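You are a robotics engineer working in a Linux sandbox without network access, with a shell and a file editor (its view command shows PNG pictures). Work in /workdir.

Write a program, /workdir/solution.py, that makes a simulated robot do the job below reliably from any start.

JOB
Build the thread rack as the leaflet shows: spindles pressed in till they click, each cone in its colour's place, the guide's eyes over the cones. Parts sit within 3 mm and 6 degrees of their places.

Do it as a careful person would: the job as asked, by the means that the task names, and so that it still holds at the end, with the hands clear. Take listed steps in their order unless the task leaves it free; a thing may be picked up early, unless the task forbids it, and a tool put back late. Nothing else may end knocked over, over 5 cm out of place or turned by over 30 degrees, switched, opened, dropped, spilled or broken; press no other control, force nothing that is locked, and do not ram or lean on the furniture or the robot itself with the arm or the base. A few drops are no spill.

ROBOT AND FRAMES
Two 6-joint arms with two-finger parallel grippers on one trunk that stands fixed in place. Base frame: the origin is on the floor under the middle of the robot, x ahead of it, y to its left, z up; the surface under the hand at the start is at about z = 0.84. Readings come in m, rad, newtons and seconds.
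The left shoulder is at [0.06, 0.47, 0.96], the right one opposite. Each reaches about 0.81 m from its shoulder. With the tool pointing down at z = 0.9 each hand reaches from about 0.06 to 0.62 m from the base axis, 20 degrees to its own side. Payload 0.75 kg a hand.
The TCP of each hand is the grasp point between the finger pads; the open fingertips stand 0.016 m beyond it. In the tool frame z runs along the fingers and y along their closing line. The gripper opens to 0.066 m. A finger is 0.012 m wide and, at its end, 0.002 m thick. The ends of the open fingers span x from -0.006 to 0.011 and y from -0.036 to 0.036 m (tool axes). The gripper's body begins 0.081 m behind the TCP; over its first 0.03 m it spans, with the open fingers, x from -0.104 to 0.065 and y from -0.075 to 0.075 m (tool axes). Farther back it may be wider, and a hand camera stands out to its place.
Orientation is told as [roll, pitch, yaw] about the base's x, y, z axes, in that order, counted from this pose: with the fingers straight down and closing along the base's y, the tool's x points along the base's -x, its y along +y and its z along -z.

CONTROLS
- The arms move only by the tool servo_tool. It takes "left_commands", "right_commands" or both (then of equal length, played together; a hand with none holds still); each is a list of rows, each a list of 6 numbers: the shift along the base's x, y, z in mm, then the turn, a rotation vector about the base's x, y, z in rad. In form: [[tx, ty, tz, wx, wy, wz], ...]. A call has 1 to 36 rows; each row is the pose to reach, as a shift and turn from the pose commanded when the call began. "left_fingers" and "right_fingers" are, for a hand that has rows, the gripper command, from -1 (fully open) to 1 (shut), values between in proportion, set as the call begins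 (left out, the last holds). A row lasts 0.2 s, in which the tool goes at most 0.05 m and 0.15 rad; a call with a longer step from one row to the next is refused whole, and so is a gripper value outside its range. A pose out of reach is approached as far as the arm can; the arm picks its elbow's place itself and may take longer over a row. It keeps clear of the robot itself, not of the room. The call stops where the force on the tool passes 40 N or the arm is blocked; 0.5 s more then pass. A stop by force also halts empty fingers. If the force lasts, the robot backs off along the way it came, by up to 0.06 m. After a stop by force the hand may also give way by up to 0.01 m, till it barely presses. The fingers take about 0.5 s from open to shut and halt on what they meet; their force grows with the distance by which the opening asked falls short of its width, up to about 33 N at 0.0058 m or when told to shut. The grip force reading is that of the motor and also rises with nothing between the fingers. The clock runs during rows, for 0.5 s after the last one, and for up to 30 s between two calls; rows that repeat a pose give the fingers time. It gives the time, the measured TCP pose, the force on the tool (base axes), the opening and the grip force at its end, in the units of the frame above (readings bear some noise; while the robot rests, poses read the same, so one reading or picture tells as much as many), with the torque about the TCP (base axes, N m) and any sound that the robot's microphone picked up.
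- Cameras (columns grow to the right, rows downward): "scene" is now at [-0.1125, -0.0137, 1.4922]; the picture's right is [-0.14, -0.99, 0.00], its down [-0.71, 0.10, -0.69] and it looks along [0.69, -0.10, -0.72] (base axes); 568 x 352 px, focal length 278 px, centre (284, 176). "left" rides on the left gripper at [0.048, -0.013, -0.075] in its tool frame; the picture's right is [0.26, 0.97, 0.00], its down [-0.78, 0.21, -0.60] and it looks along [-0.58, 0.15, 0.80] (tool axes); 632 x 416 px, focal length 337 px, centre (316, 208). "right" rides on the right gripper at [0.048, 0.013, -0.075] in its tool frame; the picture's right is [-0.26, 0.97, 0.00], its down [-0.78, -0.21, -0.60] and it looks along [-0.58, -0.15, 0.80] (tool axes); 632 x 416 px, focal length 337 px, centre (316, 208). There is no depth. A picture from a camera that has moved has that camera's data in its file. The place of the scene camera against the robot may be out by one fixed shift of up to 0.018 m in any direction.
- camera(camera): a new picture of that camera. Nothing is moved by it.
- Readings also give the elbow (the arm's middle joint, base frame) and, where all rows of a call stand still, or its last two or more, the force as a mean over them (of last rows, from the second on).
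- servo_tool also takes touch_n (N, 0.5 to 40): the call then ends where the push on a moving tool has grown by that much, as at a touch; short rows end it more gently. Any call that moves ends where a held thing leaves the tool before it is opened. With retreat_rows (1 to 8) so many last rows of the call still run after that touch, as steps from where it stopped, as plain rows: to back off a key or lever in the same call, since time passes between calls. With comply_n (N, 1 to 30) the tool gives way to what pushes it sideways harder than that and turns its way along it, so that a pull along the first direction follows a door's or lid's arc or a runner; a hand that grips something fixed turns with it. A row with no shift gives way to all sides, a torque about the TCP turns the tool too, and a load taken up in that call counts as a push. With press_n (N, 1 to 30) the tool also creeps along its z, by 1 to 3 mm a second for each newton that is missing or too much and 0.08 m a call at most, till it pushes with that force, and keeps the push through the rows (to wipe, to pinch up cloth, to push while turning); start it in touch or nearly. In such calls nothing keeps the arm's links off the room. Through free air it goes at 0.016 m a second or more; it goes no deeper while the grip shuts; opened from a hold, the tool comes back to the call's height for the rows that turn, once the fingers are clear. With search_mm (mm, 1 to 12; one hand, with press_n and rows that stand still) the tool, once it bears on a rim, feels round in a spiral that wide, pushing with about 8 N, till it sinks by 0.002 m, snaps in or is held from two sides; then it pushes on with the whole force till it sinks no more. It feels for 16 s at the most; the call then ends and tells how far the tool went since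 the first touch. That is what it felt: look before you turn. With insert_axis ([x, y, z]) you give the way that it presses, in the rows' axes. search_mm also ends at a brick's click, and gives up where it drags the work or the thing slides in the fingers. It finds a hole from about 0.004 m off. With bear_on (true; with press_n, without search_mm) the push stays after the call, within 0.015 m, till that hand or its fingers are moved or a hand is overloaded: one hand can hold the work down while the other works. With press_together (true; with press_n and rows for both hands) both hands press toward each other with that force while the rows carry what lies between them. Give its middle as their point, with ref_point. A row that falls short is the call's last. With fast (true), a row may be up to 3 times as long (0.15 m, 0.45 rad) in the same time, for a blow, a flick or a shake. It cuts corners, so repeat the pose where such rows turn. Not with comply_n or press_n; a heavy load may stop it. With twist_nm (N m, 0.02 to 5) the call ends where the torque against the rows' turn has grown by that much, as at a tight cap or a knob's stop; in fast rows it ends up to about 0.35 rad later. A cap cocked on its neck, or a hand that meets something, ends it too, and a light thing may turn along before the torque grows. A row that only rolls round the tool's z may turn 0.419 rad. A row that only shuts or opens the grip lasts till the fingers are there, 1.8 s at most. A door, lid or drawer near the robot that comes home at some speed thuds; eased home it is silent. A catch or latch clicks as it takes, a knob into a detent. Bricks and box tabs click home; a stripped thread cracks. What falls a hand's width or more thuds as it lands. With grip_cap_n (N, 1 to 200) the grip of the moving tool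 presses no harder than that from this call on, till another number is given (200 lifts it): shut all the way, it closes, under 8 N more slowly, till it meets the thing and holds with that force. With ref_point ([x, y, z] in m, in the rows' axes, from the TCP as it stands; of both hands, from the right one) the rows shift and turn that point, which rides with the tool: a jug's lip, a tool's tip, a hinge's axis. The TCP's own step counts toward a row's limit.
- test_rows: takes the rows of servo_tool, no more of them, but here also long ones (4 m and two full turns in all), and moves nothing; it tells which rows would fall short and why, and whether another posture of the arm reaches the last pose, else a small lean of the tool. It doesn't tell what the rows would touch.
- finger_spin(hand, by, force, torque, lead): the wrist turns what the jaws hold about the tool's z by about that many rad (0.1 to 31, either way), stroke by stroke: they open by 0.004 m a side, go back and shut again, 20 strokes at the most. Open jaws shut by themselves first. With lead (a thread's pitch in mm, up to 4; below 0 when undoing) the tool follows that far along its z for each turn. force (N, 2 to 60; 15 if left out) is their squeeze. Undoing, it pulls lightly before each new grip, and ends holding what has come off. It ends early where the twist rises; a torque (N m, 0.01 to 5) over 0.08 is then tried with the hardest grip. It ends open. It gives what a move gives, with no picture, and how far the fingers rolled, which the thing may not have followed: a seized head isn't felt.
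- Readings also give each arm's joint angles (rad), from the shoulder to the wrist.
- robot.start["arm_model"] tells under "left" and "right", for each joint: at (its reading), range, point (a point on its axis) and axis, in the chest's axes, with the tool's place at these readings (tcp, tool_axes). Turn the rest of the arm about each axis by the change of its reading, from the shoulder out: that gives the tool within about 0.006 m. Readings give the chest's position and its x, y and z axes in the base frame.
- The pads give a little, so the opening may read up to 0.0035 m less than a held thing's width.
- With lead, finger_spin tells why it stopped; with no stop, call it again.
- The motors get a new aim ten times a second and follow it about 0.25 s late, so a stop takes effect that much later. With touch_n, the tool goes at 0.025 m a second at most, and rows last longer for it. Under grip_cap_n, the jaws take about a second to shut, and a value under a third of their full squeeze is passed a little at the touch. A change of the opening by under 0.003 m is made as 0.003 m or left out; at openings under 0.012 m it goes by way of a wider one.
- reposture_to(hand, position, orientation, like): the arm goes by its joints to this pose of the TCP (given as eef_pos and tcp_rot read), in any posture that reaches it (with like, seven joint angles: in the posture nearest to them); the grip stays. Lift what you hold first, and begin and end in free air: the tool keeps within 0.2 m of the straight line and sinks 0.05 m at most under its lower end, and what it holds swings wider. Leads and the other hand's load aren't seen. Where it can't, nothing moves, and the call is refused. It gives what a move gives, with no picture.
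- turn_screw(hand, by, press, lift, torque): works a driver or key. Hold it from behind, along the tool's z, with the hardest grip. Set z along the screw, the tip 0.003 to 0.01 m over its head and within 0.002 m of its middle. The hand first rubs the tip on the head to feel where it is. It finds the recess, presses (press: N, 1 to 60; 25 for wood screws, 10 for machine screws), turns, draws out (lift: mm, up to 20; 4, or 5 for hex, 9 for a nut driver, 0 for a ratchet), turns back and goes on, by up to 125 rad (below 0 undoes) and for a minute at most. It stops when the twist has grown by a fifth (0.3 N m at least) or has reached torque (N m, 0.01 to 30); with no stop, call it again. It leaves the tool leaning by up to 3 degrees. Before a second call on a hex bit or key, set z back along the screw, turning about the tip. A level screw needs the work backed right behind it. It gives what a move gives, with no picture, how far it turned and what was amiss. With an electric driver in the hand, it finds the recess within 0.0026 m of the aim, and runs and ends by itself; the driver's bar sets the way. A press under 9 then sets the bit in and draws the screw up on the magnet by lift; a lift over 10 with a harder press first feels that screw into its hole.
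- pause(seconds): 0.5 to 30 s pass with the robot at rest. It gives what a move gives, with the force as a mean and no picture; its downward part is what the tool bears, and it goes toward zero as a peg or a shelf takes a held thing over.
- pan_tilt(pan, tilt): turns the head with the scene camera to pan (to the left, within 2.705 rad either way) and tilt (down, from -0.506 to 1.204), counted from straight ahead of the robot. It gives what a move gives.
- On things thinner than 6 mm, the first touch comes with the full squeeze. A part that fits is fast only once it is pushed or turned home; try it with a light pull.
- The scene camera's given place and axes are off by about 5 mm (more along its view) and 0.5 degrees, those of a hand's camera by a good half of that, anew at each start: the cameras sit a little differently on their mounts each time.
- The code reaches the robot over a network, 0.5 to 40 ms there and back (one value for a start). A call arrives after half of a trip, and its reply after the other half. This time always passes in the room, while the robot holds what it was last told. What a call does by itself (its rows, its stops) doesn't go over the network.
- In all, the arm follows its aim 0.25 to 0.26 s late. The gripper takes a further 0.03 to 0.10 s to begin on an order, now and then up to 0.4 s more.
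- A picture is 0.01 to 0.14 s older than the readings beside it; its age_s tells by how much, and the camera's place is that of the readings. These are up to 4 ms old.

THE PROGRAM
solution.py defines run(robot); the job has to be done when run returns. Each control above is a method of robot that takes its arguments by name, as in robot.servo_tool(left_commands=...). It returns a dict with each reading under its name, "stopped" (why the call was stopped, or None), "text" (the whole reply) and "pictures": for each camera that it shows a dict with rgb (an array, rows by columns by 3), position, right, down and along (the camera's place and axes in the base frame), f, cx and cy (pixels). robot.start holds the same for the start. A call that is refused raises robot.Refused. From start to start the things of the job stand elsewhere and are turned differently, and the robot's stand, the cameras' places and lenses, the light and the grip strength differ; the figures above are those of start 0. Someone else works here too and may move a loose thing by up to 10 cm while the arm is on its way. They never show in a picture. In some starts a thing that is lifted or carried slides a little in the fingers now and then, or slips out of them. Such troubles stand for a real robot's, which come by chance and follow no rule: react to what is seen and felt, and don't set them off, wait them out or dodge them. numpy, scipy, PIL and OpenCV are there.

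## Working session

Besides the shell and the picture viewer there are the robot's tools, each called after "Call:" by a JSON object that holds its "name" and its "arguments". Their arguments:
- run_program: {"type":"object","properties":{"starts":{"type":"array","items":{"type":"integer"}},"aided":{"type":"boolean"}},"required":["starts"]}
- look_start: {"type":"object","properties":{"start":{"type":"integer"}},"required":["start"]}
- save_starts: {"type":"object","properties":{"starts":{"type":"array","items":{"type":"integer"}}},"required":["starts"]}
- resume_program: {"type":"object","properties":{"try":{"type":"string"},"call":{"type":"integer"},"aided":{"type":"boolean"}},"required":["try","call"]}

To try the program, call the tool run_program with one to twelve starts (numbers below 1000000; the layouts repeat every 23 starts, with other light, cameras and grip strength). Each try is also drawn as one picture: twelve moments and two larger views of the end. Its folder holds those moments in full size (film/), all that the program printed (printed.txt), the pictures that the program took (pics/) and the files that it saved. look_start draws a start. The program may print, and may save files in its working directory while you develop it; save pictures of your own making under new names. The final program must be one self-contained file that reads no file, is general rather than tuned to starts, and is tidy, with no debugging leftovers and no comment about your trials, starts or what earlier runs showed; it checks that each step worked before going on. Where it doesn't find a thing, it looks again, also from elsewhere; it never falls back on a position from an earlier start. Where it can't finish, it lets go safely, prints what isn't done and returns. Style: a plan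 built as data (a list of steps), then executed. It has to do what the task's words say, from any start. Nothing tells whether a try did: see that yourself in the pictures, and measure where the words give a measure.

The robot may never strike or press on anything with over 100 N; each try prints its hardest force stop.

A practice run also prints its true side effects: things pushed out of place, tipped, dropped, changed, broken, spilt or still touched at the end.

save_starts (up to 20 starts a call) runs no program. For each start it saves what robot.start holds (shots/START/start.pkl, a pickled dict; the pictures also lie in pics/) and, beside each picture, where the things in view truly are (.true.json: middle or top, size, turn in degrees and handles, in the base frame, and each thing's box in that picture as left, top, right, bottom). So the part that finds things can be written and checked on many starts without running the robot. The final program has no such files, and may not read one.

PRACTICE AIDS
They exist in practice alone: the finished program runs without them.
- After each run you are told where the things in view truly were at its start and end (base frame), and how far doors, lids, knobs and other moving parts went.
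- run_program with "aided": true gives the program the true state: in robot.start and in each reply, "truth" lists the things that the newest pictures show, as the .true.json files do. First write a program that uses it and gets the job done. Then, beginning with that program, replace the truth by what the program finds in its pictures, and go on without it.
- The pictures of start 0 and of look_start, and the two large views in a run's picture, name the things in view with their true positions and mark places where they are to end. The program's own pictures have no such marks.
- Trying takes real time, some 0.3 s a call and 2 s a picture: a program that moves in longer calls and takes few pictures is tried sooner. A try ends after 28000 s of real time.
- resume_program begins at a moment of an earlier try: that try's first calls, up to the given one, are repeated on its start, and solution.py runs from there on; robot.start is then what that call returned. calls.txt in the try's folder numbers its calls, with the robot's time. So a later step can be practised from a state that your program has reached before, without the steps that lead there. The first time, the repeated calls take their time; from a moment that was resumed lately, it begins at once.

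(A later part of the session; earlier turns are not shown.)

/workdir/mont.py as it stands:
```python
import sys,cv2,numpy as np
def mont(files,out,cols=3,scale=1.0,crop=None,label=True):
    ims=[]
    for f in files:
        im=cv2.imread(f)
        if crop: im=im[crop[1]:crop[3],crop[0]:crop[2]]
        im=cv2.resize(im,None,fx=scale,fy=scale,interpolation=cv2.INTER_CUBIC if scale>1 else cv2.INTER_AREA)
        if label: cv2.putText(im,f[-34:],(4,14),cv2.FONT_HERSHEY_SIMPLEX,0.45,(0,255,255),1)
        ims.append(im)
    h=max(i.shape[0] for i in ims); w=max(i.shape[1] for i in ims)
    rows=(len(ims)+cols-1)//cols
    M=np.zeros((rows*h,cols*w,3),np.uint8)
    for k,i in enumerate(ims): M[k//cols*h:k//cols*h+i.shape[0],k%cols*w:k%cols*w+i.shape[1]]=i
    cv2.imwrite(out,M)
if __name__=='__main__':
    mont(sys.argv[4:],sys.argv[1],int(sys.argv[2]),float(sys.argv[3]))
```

```bash
cd /workdir; cat src/i_kinds.py src/k_job.py; cat dev/hooks.py dev/dbg.py dev/lib.py
```

```text
# ---------------------------------------------------------------------------
# The kinds of things: how they look, rest and are gripped
# ---------------------------------------------------------------------------
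TIP_MIDDLE = 4.5


@dataclasses.dataclass(frozen=True)
class Grip:
    """A way to grip a thing, in mm and degrees: the point `pinch` (x, z) of the tool goes to the thing's `spot`."""
    spot: tuple
    pinch: tuple
    tilts: range
    best_tilt: float
    width: float
    opening: float
    azimuth: float = 0
    cost: float = 0


@dataclasses.dataclass(frozen=True)
class Hold:
    """The tool's pose in a thing's own axes."""
    pose: np.ndarray
    grip: Grip
    cost: float


@dataclasses.dataclass(frozen=True, eq=False)
class Kind:
    shape: Shape
    grips: tuple = ()
    symmetry: int = 36
    tint: Tint = None
    girth: float = 0.0
    stances: tuple = ()
    coloured: slice = dataclasses.field(default_factory=lambda: slice(None))
    area: np.ndarray = dataclasses.field(default_factory=lambda: TABLE_AREA)

    def anchor(self):
        return np.vstack([solid.corners for solid in self.shape.solids[self.coloured]]).mean(0)

    def turns(self):
        """The turns about its own z that leave the thing as it is."""
        return np.array([pose(rotation=rot(Z, 2 * math.pi * i / self.symmetry)) for i in range(self.symmetry)])

    def holds(self):
        holds = []
        for grip in self.grips:
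            for tilt, camera_below in itertools.product(grip.tilts, (False, True)):
                axes = grip_axes(grip.azimuth * DEG, tilt * DEG) @ rot(Z, math.pi * camera_below)
                pinch = [2 * TIP_MIDDLE - grip.pinch[0] if camera_below else grip.pinch[0], 0, grip.pinch[1]]
                holds.append(Hold(pose((grip.spot - axes @ pinch) * MM, axes), grip,
                                  grip.cost + abs(tilt - grip.best_tilt) / 40 + 1.5 * camera_below))
        return holds

    def plausibility(self, view, where):
        return min(1, 1.6 * view.tinted(self, where)) * (1 if lean(where) < 45 * DEG else 0.85)


def turned(tilt, headings):
    return tuple(rot(Z, a * DEG) @ rot(Y, tilt * DEG) for a in headings)


UPRIGHT = turned(0, [0])
ALL_ROUND = range(0, 360, 15)
BLACK = Tint((-0.07, 0.07, -0.7), (0.13, 0.1, 0.35))
GREY = Tint((-0.09, 0.08, 0.52), (0.08, 0.07, 0.2))
CREAM = Tint((-0.02, -0.04, 0.92), (0.1, 0.1, 0.25))
THREADS = {"red": Tint((0.93, 0.04, -0.2), (0.3, 0.2, 0.5)), "yellow": Tint((0.17, -0.85, 0.3), (0.2, 0.35, 0.6)),
           "blue": Tint((-0.34, 0.6, 0.0), (0.2, 0.2, 0.6))}

BASE_KIND = Kind(BASE, (), 1, CREAM, 0.11, turned(0, range(-48, 49, 6)), slice(1), np.outer([-0.9, 0.9], BOARD_HALF))
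SPINDLE_KIND = Kind(SPINDLE, (Grip((0, 0, 72), (3.5, 5), range(30, 71, 5), 45, 10, 32),))
PAD_KIND = Kind(PAD, (Grip((0, 0, 5), (1.5, 12), range(0, 46, 5), 25, 55.8, 66),), 36, GREY, 0.05, UPRIGHT)
HOLDER_KIND = Kind(HOLDER, (Grip((0, 0, 21), (3, 9), range(0, 91, 6), 30, 33, 56),), 36, BLACK, 0.034,
                   UPRIGHT + turned(97, ALL_ROUND))
CONE_KINDS = {colour: Kind(CONE, (Grip((0, 0, 62), (3.5, 6), range(30, 91, 5), 50, 45, 66),), 36, tint, 0.045,
                           UPRIGHT + turned(95.7, ALL_ROUND), slice(1, 2)) for colour, tint in THREADS.items()}
MAST_KIND = Kind(MAST, tuple(Grip((0, 0, z), (3.5, 4), range(45, 96, 5), 70, 12, 34) for z in (185, 170, 105, 90)), 4)
GUIDE_KIND = Kind(GUIDE, (Grip((2, 0, 13.5), (-0.5, 15.4), range(20, 56, 5), 45, 21.4, 40),
                          Grip((5, 0, 16.5), (-0.5, 15.4), range(60, 91, 5), 70, 21.4, 40),
                          *(Grip((0, 55 * side, 1.5), (-0.5, 15.4), range(10, 46, 5), 30, 9, 30, -90 * side, 5)
                            for side in (1, -1))),
                  1, BLACK, 0.018, turned(0, range(-90, 91, 6)), slice(2))


# ---------------------------------------------------------------------------
# The job
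# ---------------------------------------------------------------------------
SURVEY_SPOTS = [((0, 250), 0.2), ((-50, 420), 0.1), ((30, 60), 0.5)]


def at(x, y, z=0):
    return pose(np.array([x, y, z]) * MM)


class Job(Lookout):
    def __init__(self, robot):
        super().__init__(robot)
        self.base = self.add("base", BASE_KIND)
        self.cones = {colour: self.add(colour + " cone", kind) for colour, kind in CONE_KINDS.items()}
        self.pads, self.holders, self.spindles = ([self.add(name, kind) for _ in HOLE_PLACES] for name, kind in (
            ("pad", PAD_KIND), ("holder", HOLDER_KIND), ("spindle", SPINDLE_KIND)))
        self.guide, self.mast = self.add("guide", GUIDE_KIND), self.add("mast", MAST_KIND)
        self.stands = [self.add("stand", Kind(shape)) for shape in (STAND, STAND, STAND, MAST_BLOCK)]

    def map_table(self, view):
        if not self.find_board(view):
            raise Trouble("the kit's board is not in sight")
        for stand, part, place in zip(self.stands, self.spindles + [self.mast], STAND_PLACES + [MAST_BLOCK_PLACE]):
            stand.put(self.board.pose @ at(*place), doubts(0.1, 0.1), self.board)
            part.put(stand.pose, doubts(0.2, 0.5), stand)
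        self.study(view, self.located, [self.board])
        self.furniture = [(TABLE_TOP, self.board.pose), (LEAFLET, self.board.pose @ at(315, -17, -11))]
        self.seek(view)

    def survey(self):
        for arm in self.arms:
            arm.reset_aim()
            arm.follow(joint_path(arm, [arm.q, arm.angles_for(lifted(arm.pose, 0.1))]))
            self.park(arm)
        self.robot.pan_tilt(pan=-0.1, tilt=0.9)
        self.map_table(self.snapshot(None))
        for arm in self.arms:
            for (x, y), steepness in SURVEY_SPOTS:
                self.inspect(arm, apply(self.board.pose, np.array([x, y * arm.side, 20]) * MM), steepness)

# ---- dev hooks ----
import pickle,time,traceback,os,base64,zlib
np.set_printoptions(precision=1,suppress=True,linewidth=220)
DETAIL=[];SAVE=True;OUT='.'
def note(*a): DETAIL.append(' '.join(map(str,a)))
class Log:
    def __init__(s,robot):
        s.truth={};s.robot=robot;s.start=robot.start;s.Refused=robot.Refused;s.log=[];s.add('start',{},robot.start)
    def add(s,n,k,r):
        if 'left_eef_pos' in r: s.last=r
        if r.get('truth'): s.truth={'now':r['truth']}
        r=dict(r)
        if SAVE: r['pictures']={c:{**p,'rgb':cv2.imencode('.png',p['rgb'])[1]} for c,p in (r.get('pictures') or {}).items()}
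        s.log.append((n,k,r))
    def __getattr__(s,n):
        def f(**k):
            r=getattr(s.robot,n)(**k);s.add(n,k,r)
            extra=[l for l in r['text'].split('\n') if l and not l.startswith(('left','right','chest','head','t:','truth'))] if n!='camera' else []
            extra=[l for l in extra if not l.startswith('Played') or len(l)>60]
            if extra and n not in('reposture_to','pan_tilt'): note('   #%d'%(len(s.log)-1),n,{a:b for a,b in k.items() if 'commands' not in a},' | '.join(extra)[:400])
            return r
        return f
def terr(job,t):
    e=truth_error(t,getattr(job.robot,'truth',{}).get('now',[]))
    return '' if e is None or norm(e[0])>60 else str(e[0].round().astype(int)).replace('  ',' ').replace('[ ','[')
_look=Lookout.look
def look(self,arm=None,*a,**k):
    t0=time.time();before=[t.offset is not None for t in self.things]
    v=_look(self,arm,*a,**k);n=len(self.robot.log)-1
    note('#%d look %s %.1fs'%(n,arm.name if arm else 'head',time.time()-t0),' '.join('%s%d/%d%s'%(t.name[:3],100*v.sights[t][0],v.sights[t][1],terr(self,t) if ERRS else '') for t in self.things+self.fingers if v.sights.get(t,(0,0))[1]>=12 and t.name!='stand'),
         'LOST:' if any(t.offset is None for t in self.things) else '',*[t.name for t in self.things if t.offset is None])
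    cv2.imwrite(OUT+'/o%04d.jpg'%n,overlay(self,v),[1,88])
    return v
Lookout.look=look
ERRS=True
def dump_state(job):
    bodies=[job.head]+job.things+job.fingers+[a.camera for a in job.arms];allb=bodies+job.arms
    ix=lambda b:None if b is None else allb.index(b)
    return dict(v=job.belief.value.copy(),c=job.belief.cov.copy(),b=[(b.offset,ix(b.parent),getattr(b,'confirmed',0)) for b in bodies],
      a=[(a.q,a.aim,a.extra_lead.copy(),ix(a.held),a.width) for a in job.arms],f=[p for _,p in job.furniture])
def load_state(job,s):
    bodies=[job.head]+job.things+job.fingers+[a.camera for a in job.arms];allb=bodies+job.arms
    ob=lambda i:None if i is None else allb[i]
    job.belief.value,job.belief.cov=s['v'].copy(),s['c'].copy()
    for b,(o,p,c) in zip(bodies,s['b']): b.offset,b.parent,b.confirmed=o,ob(p),c
    for a,(q,aim,e,h,w) in zip(job.arms,s['a']): a.q,a.aim,a.extra_lead,a.held,a.width=q,aim,e.copy(),ob(h),w
    job.furniture=list(zip([TABLE_TOP,LEAFLET],s['f']))
STATES={}
def mark(job,label):
    n=len(job.robot.log)-1;STATES[n]=(label,dump_state(job));note('== call',n,'t=%.0f'%job.robot.last['t'],label)
def dev_run(robot,body):
    L=Log(robot);t0=time.time()
    try: body(L)
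    except Exception: print(traceback.format_exc()[-1500:])
    finally:
        print('calls',len(L.log),'pics',sum(n=='camera' for n,_,_ in L.log),'t',L.last['t'],'real %.0f'%(time.time()-t0))
        open(OUT+'/detail.txt','w').write('\n'.join(DETAIL)+'\n')
        if SAVE: pickle.dump(L.log,open('log.pkl','wb'));pickle.dump(STATES,open('states.pkl','wb'))
def overlay(cell,view,sc=2):
    im=cv2.resize((255*(view.rgb[...,::-1]/255)**.8).astype(np.uint8),None,fx=sc,fy=sc,interpolation=cv2.INTER_CUBIC)
    bodies=cell.located+([f for a in cell.arms for f in a.fingers.values()] if view.arm else [])
    placed=[(b,(b.shape,b.pose,b.rim)) for b in bodies]
    for b in bodies:
        tr=view.trace(b.shape,b.pose,cell.blockers(view,b))
        if not len(tr.points): continue
        uv=view.project(apply(b.pose,tr.points));s=view.sights.get(b,(0,0))
        c=(0,255,0) if s[0]>.3 else (0,0,255)
        for p in uv: im[int(round(p[1]*sc+(sc-1)/2)):,int(round(p[0]*sc+(sc-1)/2)):][:sc//2+1,:sc//2+1]=c
        if len(uv)>10: cv2.putText(im,'%d/%d'%(s[0]*100,s[1]),tuple((uv.min(0)*sc).astype(int)),0,.25*sc,(255,0,255),1,cv2.LINE_AA)
    return im
TRUE_NAMES={'pad':'cone pad','holder':'cone holder','cone':'cone of thread','mast':'square mast','guide':'thread guide','spindle':'spindle','base':'thread rack base'}
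def truth_error(t,truth):
    c=[x for x in truth if x['name']==TRUE_NAMES.get(t.name.split()[-1])]
    if not c or t.offset is None: return None
    x=min(c,key=lambda x:norm(t.middle-x['centre']));return (t.middle-x['centre'])*1000,lean(t.pose)/DEG,x['tilt']
import glob,pickle,sys,json,time,os
for _f in sorted(glob.glob('/workdir/src/*.py')): exec(compile(open(_f).read(),_f,'exec'))
np.set_printoptions(precision=2,suppress=True,linewidth=180)
def sheet(ims,out,cols=3,sc=.5):
    ims=[cv2.resize(i,None,fx=sc,fy=sc,interpolation=cv2.INTER_AREA) for i in ims]
    h=max(i.shape[0] for i in ims); w=max(i.shape[1] for i in ims);rows=(len(ims)+cols-1)//cols
    M=np.zeros((rows*h,cols*w,3),np.uint8)
    for k,i in enumerate(ims): M[k//cols*h:k//cols*h+i.shape[0],k%cols*w:k%cols*w+i.shape[1]]=i
    cv2.imwrite(out,M)
exec(open('/workdir/dev/dbg.py').read())
```

```bash
cd /workdir; cat dev/x1.py dev/x2.py; ls runs | tail -8; ls runs/012*; ls start0 start0/pics shots/0 shots/0/pics; cat shots/0/pics/*scene*.true.json | head -c 5000
```

```text
_nudge=Arm.nudge
def nudge(self,q):
    s=self.q;goal=self.tool(q);r=_nudge(self,q)
    note('     nudge want',(q-s)*1000,'miss',(self.q-q)*1000,'mm',gap(goal,self.pose)[:3]*1000,'F',self.force)
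    return r
Arm.nudge=nudge
def body(robot):
    j=Job(robot);j.survey();mark(j,'surveyed');j.look()
    for a in j.arms: note(a.name,j.belief.value[a.errors].reshape(3,6)*1000,j.belief.value[a.camera.part]*1000)
    print(' '.join(t.name[:3]+('?' if t.offset is None else terr(j,t)) for t in j.things if t.name!='stand'))
    a=j.arms[1];p=apply(j.base.pose,[-.022,-.085,.2])
    T=pose(p,grip_axes(heading(p-a.shoulder)+.3,45*DEG))
    j.travel(a,a.angles_for(T));note('after travel',gap(T,a.pose)*1000)
    note('settle',a.settle(T,.4*MM));note('glide',a.glide(T,lifted(T,-.012),2.5*MM));note('glide',a.glide(lifted(T,-.012),lifted(T,-.07),8*MM))
    note('up',a.glide(lifted(T,-.07),lifted(T,-.04),4*MM));j.park(a)
def relaxed(a,T,tol):
    w=gap(T,a.pose)[3:];return moved(T,0,w*min(1,tol/max(norm(w),1e-9)))
TH=np.array([1.2,1.5,2.5,4,3,5])*1e-3
def stepA(a,T,plan,S,gain=.4):
    q=a.angles_for(relaxed(a,T,.008));want=q-a.q;way=np.where(abs(want)>TH,np.sign(want),0)
    a.send([links(a.shoulder,q+a.lead(q,way))[0]])
    a.extra_lead=np.clip(a.extra_lead+np.array([way>0,way<0])*np.clip((q-a.q)*gain,-.004,.004),-.012,.012)
def stepB(a,T,plan,S):
    q=a.angles_for(T);way=np.tanh(plan/.001)
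    want=a.angles_for(relaxed(a,T,.02))[0]-a.q[0];way[0]=np.sign(want)*(abs(want)>.0012)
    aim=q+a.lead(q,way);aim[0]+=a.q[0]+want-q[0]
    a.send([moved(links(a.shoulder,aim)[0],S['c'])])
    m=T[:3,3]-a.pose[:3,3];r=unit((T[:3,3]-a.shoulder)*[1,1,0]);S['c']=S['c']+.5*(r*(m@r)+UP*m[2])
def stepC(a,T,plan,S):
    q=a.angles_for(T);way=np.tanh(plan/.001);way[0]=0
    a.send([moved(links(a.shoulder,q+a.lead(q,way))[0],S['c'])])
    m=T[:3,3]-a.pose[:3,3];S['c']=S['c']+.7*m
def stepD(a,T,plan,S,gain=.5):
    T2=moved(T,S['c']);q=a.angles_for(T2);way=np.tanh(plan/.001);off=q[0]-a.q[0]
    if abs(off)<.006:
        wrist=T2[:3,3]-HAND*T2[:3,2]-a.shoulder;side=np.cross(UP,wrist)
        q=a.angles_for(moved(T2,0,np.cross(T2[:3,2],side)*off/HAND));way[0]=0
    else: way[0]=np.sign(off)*.6
    a.send([links(a.shoulder,q+a.lead(q,way))[0]])
    S['c']=S['c']+gain*(T[:3,3]-a.pose[:3,3])*(way[0]==0)
def stepE(a,T,plan,S): stepD(a,T,plan,S,.25)
def body(robot):
    j=Job(robot);rng=np.random.default_rng(1);R={}
    for a in j.arms:
        a.reset_aim();a.follow(joint_path(a,[a.q,a.q+[0,-.35,0,0,0,0]]))
        for p,az,tilt in (([.5,.12,1.1],.3,45),([.5,.08,1.12],-.35,70)):
            p=np.array(p)*[1,a.side,1];T0=pose(p,grip_axes(heading(p-a.shoulder)+az,tilt*DEG))
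            for name,f in (('D',stepD),('E',stepE))*3:
                a.extra_lead[:]=0;S={'c':np.zeros(3)}
                T=moved(T0,np.r_[rng.normal(0,.005,2),0]);a.follow(joint_path(a,[a.q,a.angles_for(lifted(T,.03)),a.angles_for(T)]));E=[]
                for i in range(8):
                    P=T;T=lifted(T,-.0025);plan=a.angles_for(T)-a.angles_for(P)
                    if i==3: T=moved(T,np.r_[rng.normal(0,.001,2),0])
                    f(a,T,plan,S);g=gap(T,a.pose);E.append([norm(g[:2]),g[2],norm(g[3:])])
                E=np.array(E)*1000;R.setdefault(name,[]).append(E);note(a.name,tilt,name,E[:,0],E[:,1],E[:,2].round())
        j.park(a)
    for k,v in R.items(): v=np.array(v);print(k,'lat',np.sqrt((v[...,0]**2).mean(0)),'z',np.sqrt((v[...,1]**2).mean(0)),'rot',v[...,2].mean().round())
010_start0
011_start0
012_start0
013_start0
014_start0
015_start0
016_start0
017_start0
calls.txt
detail.txt
film
film.png
log.pkl
o0011.jpg
o0013.jpg
o0015.jpg
o0017.jpg
o0019.jpg
o0021.jpg
o0022.jpg
pics
printed.txt
solution.py
states.pkl
shots/0:
pics
start.pkl

shots/0/pics:
000_left.json
000_left.png
000_left.true.json
000_right.json
000_right.png
000_right.true.json
000_scene.json
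000_scene.png
000_scene.true.json

start0:
pics

start0/pics:
000_left.json
000_left.png
000_right.json
000_right.png
000_scene.json
000_scene.png
{"time_s": 0.0, "things": [{"name": "cone pad", "centre": [0.33, 0.235, 0.855], "size": [0.056, 0.056, 0.009], "yaw": 109.0, "tilt": 0, "foot_top_z": [0.851, 0.86], "box": [155, 223, 179, 244]}, {"name": "cone holder", "centre": [0.515, -0.251, 0.869], "size": [0.038, 0.038, 0.036], "yaw": -86.0, "tilt": 0, "foot_top_z": [0.851, 0.887], "box": [324, 156, 336, 172]}, {"name": "cone pad", "centre": [0.39, 0.335, 0.844], "size": [0.056, 0.056, 0.009], "yaw": -67.0, "tilt": 0, "foot_top_z": [0.84, 0.849], "box": [123, 212, 145, 231]}, {"name": "cone holder", "centre": [0.397, -0.29, 0.869], "size": [0.038, 0.038, 0.036], "yaw": -49.0, "tilt": 0, "foot_top_z": [0.851, 0.887], "box": [346, 182, 360, 198]}, {"name": "cone pad", "centre": [0.606, 0.165, 0.855], "size": [0.056, 0.056, 0.009], "yaw": 38.0, "tilt": 0, "foot_top_z": [0.851, 0.86], "box": [192, 154, 210, 167]}, {"name": "cone holder", "centre": [0.622, -0.303, 0.865], "size": [0.038, 0.038, 0.036], "yaw": 106.0, "tilt": 29, "foot_top_z": [0.837, 0.892], "box": [332, 136, 341, 148]}, {"name": "cone of thread", "centre": [0.555, -0.37, 0.904], "size": [0.055, 0.055, 0.106], "yaw": -90.0, "tilt": 0, "foot_top_z": [0.851, 0.957], "box": [353, 129, 373, 161]}, {"name": "cone of thread", "centre": [0.321, -0.546, 0.863], "size": [0.055, 0.055, 0.106], "yaw": -173.0, "tilt": 96, "foot_top_z": [0.819, 0.907], "box": [428, 191, 466, 214]}, {"name": "cone of thread", "centre": [0.46, -0.37, 0.904], "size": [0.055, 0.055, 0.106], "yaw": -90.0, "tilt": 0, "foot_top_z": [0.851, 0.957], "box": [362, 148, 385, 181]}, {"name": "square mast", "centre": [0.51, 0.235, 0.951], "size": [0.012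, 0.012, 0.2], "yaw": -90.0, "tilt": 0, "foot_top_z": [0.851, 1.051], "box": [152, 130, 176, 179]}, {"name": "thread guide", "centre": [0.374, -0.09, 0.862], "size": [0.188, 0.084, 0.022], "yaw": -90.0, "tilt": 0, "foot_top_z": [0.851, 0.873], "box": [254, 191, 322, 222]}, {"name": "spindle", "centre": [0.365, 0.09, 0.896], "size": [0.01, 0.01, 0.09], "yaw": -90.0, "tilt": 0, "foot_top_z": [0.851, 0.941], "box": [216, 195, 224, 214]}, {"name": "spindle", "centre": [0.46, 0.09, 0.896], "size": [0.01, 0.01, 0.09], "yaw": -90.0, "tilt": 0, "foot_top_z": [0.851, 0.941], "box": [217, 169, 224, 188]}, {"name": "spindle", "centre": [0.555, 0.09, 0.896], "size": [0.01, 0.01, 0.09], "yaw": -90.0, "tilt": 0, "foot_top_z": [0.851, 0.941], "box": [218, 147, 225, 166]}, {"name": "thread kit board", "centre": [0.46, -0.09, 0.86], "size": [0.72, 0.3, 0.041], "yaw": -90.0, "tilt": 0, "foot_top_z": [0.84, 0.881], "box": [153, 144, 416, 245]}, {"name": "thread rack base", "centre": [0.525, -0.09, 0.873], "size": [0.25, 0.12, 0.044], "yaw": -90.0, "tilt": 0, "foot_top_z": [0.851, 0.895], "box": [240, 149, 323, 188]}]}
```

View /workdir/start0/pics/000_scene.png

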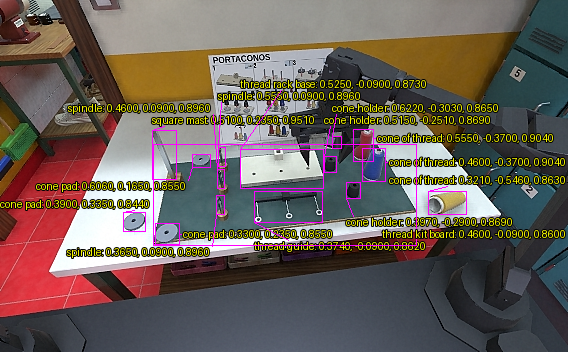

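```bash
cd /workdir; cat runs/012_start0/detail.txt | head -40; python3 mont.py v/m.jpg 2 0.6 runs/012_start0/o0013.jpg runs/012_start0/o0015.jpg runs/012_start0/o0017.jpg runs/012_start0/o0021.jpg
```

```text
#11 look left 1.0s boa84/62 bas92/355[1 -4 0] pad89/41[2 -3 0] pad95/58[1 -3 0] spi83/72[1 -3 0] spi69/76[1 -3 0] spi75/87[1 -4 0] gui88/26[1 -3 0] mas82/37[1 -3 0] fin89/76 fin95/74 
#13 look left 0.8s boa96/93 bas99/14 pad94/106[1 -2 0] pad93/95[1 -2 0] pad84/62[2 -3 -1] spi88/43[1 -2 0] spi78/52[1 -3 0] gui94/23[0 -2 0] mas94/131[1 -2 0] fin97/76 fin94/74 
#15 look left 0.8s boa88/75 bas95/427[1 -3 0] red91/118[0 -4 0] blu82/85[0 -4 0] pad90/105[3 -3 0] hol96/92[1 -4 0] hol96/120[0 -3 0] hol72/93[1 -4 0] spi71/72[2 -2 0] spi83/75[2 -3 0] gui72/252[1 -3 0] fin98/76 fin96/74 
#17 look right 0.8s boa95/70 red97/79[3 -2 0] yel79/196[3 -1 0] blu93/235[3 -2 0] hol87/76[3 -2 0] hol96/134[3 -1 0] hol92/145[3 -2 0] fin93/74 fin98/76 
#19 look right 0.6s boa99/51 yel94/143[4 0 0] fin89/74 fin95/76 
#21 look right 0.9s boa95/33 bas94/340[4 0 0] red94/46[4 0 0] blu98/34[4 0 0] hol88/139[4 0 0] hol97/137[4 0 0] gui81/299[4 0 0] fin93/74 fin97/76 
== call 21 t=46 surveyed
#22 look head 0.9s boa95/127 bas93/129[4 0 0] red91/65[4 0 0] yel85/119[4 0 0] blu90/108[4 -1 0] pad92/33[4 0 0] pad90/54[4 0 0] hol96/41[4 0 0] hol95/49[4 0 0] hol82/35[4 0 0] gui93/164[4 0 0] mas92/28[4 0 0] 
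left [[  7.2   3.1   1.5 -14.8 -16.3 -10. ]
 [  0.   -1.5   0.   13.8   5.3   0. ]
 [  0.    0.    0.    1.5   0.5   0. ]] [-0.8 -3.5 -0.3  3.6  3.4 -5.4]
right [[ -5.9   5.4   0.6   7.2 -16.7 -19.3]
 [  0.   -0.8  -0.   -5.4  -2.    0. ]
 [  0.    0.    0.   -0.6  -0.7   0.1]] [ 0.4  1.1 -0.3  1.7 -0.4  0.2]
after travel [ 0.7  0.   2.7 -0.3 -5.1 -0.1]
     nudge want [-0.1  1.3  6.   4.7 -2.4 -2.9] miss [ 3.   1.7  0.7  5.5 -2.8  1.7] mm [-0.7  2.  -0.6] F [-0.5  0.8  2.5]
     nudge want [-3.  -1.7 -0.7 -5.5  2.8 -1.8] miss [ 1.2  0.2 -7.2 -9.1  7.3  5.5] mm [0.1 0.1 1.6] F [ 0.5  2.  -2.6]
     nudge want [-1.2 -0.2  7.2  9.1 -7.3 -5.6] miss [-0.4 -1.3  6.9 -6.1 -8.1  0.8] mm [ 0.4 -1.4 -1.7] F [4.1 2.5 1.5]
     nudge want [ 0.4  1.3 -6.9  6.2  8.1 -0.9] miss [  0.1  -0.8   7.7   4.1 -11.1   3. ] mm [ 0.2 -0.1 -1.4] F [-1.4 -0.9  0.8]
     nudge want [-0.1  0.8 -7.7 -4.1 11.1 -3. ] miss [-0.4 -1.5  5.2  2.4 -4.4 -0.2] mm [-0.3 -0.4 -0.8] F [-5.5 -2.4 -2.5]
     nudge want [ 0.4  1.5 -5.2 -2.4  4.4  0.2] miss [ 0.3 -1.4 -0.1  1.   0.9 -0.7] mm [-0.4  0.2  0.7] F [-5.7 -2.6 -2.2]
     nudge want [-0.3  1.4  0.1 -1.  -0.9  0.7] miss [ 2.1  6.1 -2.1 -2.9  2.7  3.6] mm [-0.1  1.  -2.8] F [-5.6 -2.3 -1.6]
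     nudge want [-2.1 -6.1  2.1  2.9 -2.7 -3.6] miss [-2.1 -0.5 -1.9 -0.7  3.8 -5.9] mm [ 0.3 -0.9  0.6] F [ 4.6  2.4 -1.1]
settle False
     nudge want [  2.1   2.    8.1   4.7 -10.7   0.7] miss [-2.2  3.4 -6.9  7.7  4.  -2. ] mm [1.1 0.5 1.1] F [0.5 0.4 2.9]
     nudge want [ 2.2 -3.4  6.9 -7.7 -4.   2. ] miss [-0.1  0.8 -1.4 -2.6 -1.8  3. ] mm [ 0.7 -0.1  0.2] F [7.  2.7 0.5]
     nudge want [ 0.1  0.8  7.4  6.7 -5.1 -8.3] miss [ 0.5 -1.7 -3.6 -2.6  6.2  4.9] mm [-0.6  0.2  1.6] F [0.5 0.4 2.6]
     nudge want [-0.5  1.7  3.6  2.6 -6.2 -4.9] miss [ -5.7  -0.4   6.1   8.6  -3.3 -14.2] mm [ 0.7 -2.2 -1.5] F [0.6 0.6 2.8]
     nudge want [ 5.7  0.4 -6.1 -8.6  3.3 14.2] miss [ -0.1  -0.7 -11.2  -1.7  11.9  -2.4] mm [0.  0.7 3.7] F [-5.8 -3.5 -1.3]
glide False
     nudge want [  0.1  11.2  46.2  28.1 -52.5 -31.1] miss [ 0.8  3.   2.7 -1.4 -5.4  2.7] mm [ 0.4  0.1 -2.2] F [0.5 0.  3. ]
     nudge want [-0.8 -3.  -2.6  1.4  5.4 -2.8] miss [-0.7 -4.  -2.4  1.1  5.1 -7.8] mm [-0.5 -0.1  2.6] F [ 0.2  0.3 -3.4]
     nudge want [ 0.7  4.   2.4 -1.1 -5.1  7.8] miss [ -0.3  -3.8  13.8   3.6 -11.9  -4. ] mm [-0.9 -1.3 -2.3] F [ 0.4 -0.1  2.1]
     nudge want [  0.3   9.8   2.9  11.   -8.1 -14. ] miss [-1.4 -3.5  3.5  6.7  3.2 -9.4] mm [-1.3 -0.4  0.4] F [0.3 0.3 1.8]
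     nudge want [  1.4  10.1  12.6   8.8 -23.   -9.6] miss [-0.5  4.1 -6.5 -1.8  7.3  1.8] mm [ 0.5  0.4 -0.3] F [0.9 0.  2.5]
     nudge want [  0.5   2.9  22.   18.4 -26.8 -21.8] miss [ 0.1  1.5 -4.6 -7.   5.9  8.2] mm [ 0.2 -0.   0.1] F [-0.2  0.1  2.6]
     nudge want [ -0.1   6.   19.4  24.7 -25.1 -29.3] miss [ -0.2  -2.6   4.7  11.4  -5.7 -10.4] mm [-0.4  0.3  0.6] F [0.6 0.5 3.1]
     nudge want [  0.2  10.6   9.5   7.6 -13.3 -12. ] miss [-0.5 -1.6  3.1  0.5 -3.2 -2.5] mm [-0.  -0.6 -0.1] F [-1.3 -1.5  0.7]
     nudge want [  0.5  10.1  10.6  19.9 -15.4 -21.2] miss [  3.3   3.5  -5.  -11.3   0.4  14.9] mm [ 0.4  1.2 -0.4] F [-0.8 -1.   1.9]
     nudge want [ -3.3   5.5  18.1  33.1 -18.7 -40. ] miss [  0.1   0.2   1.9  14.3  -3.1 -16.4] mm [-0.2  0.9  0.1] F [-0.6 -0.6  1.6]
```

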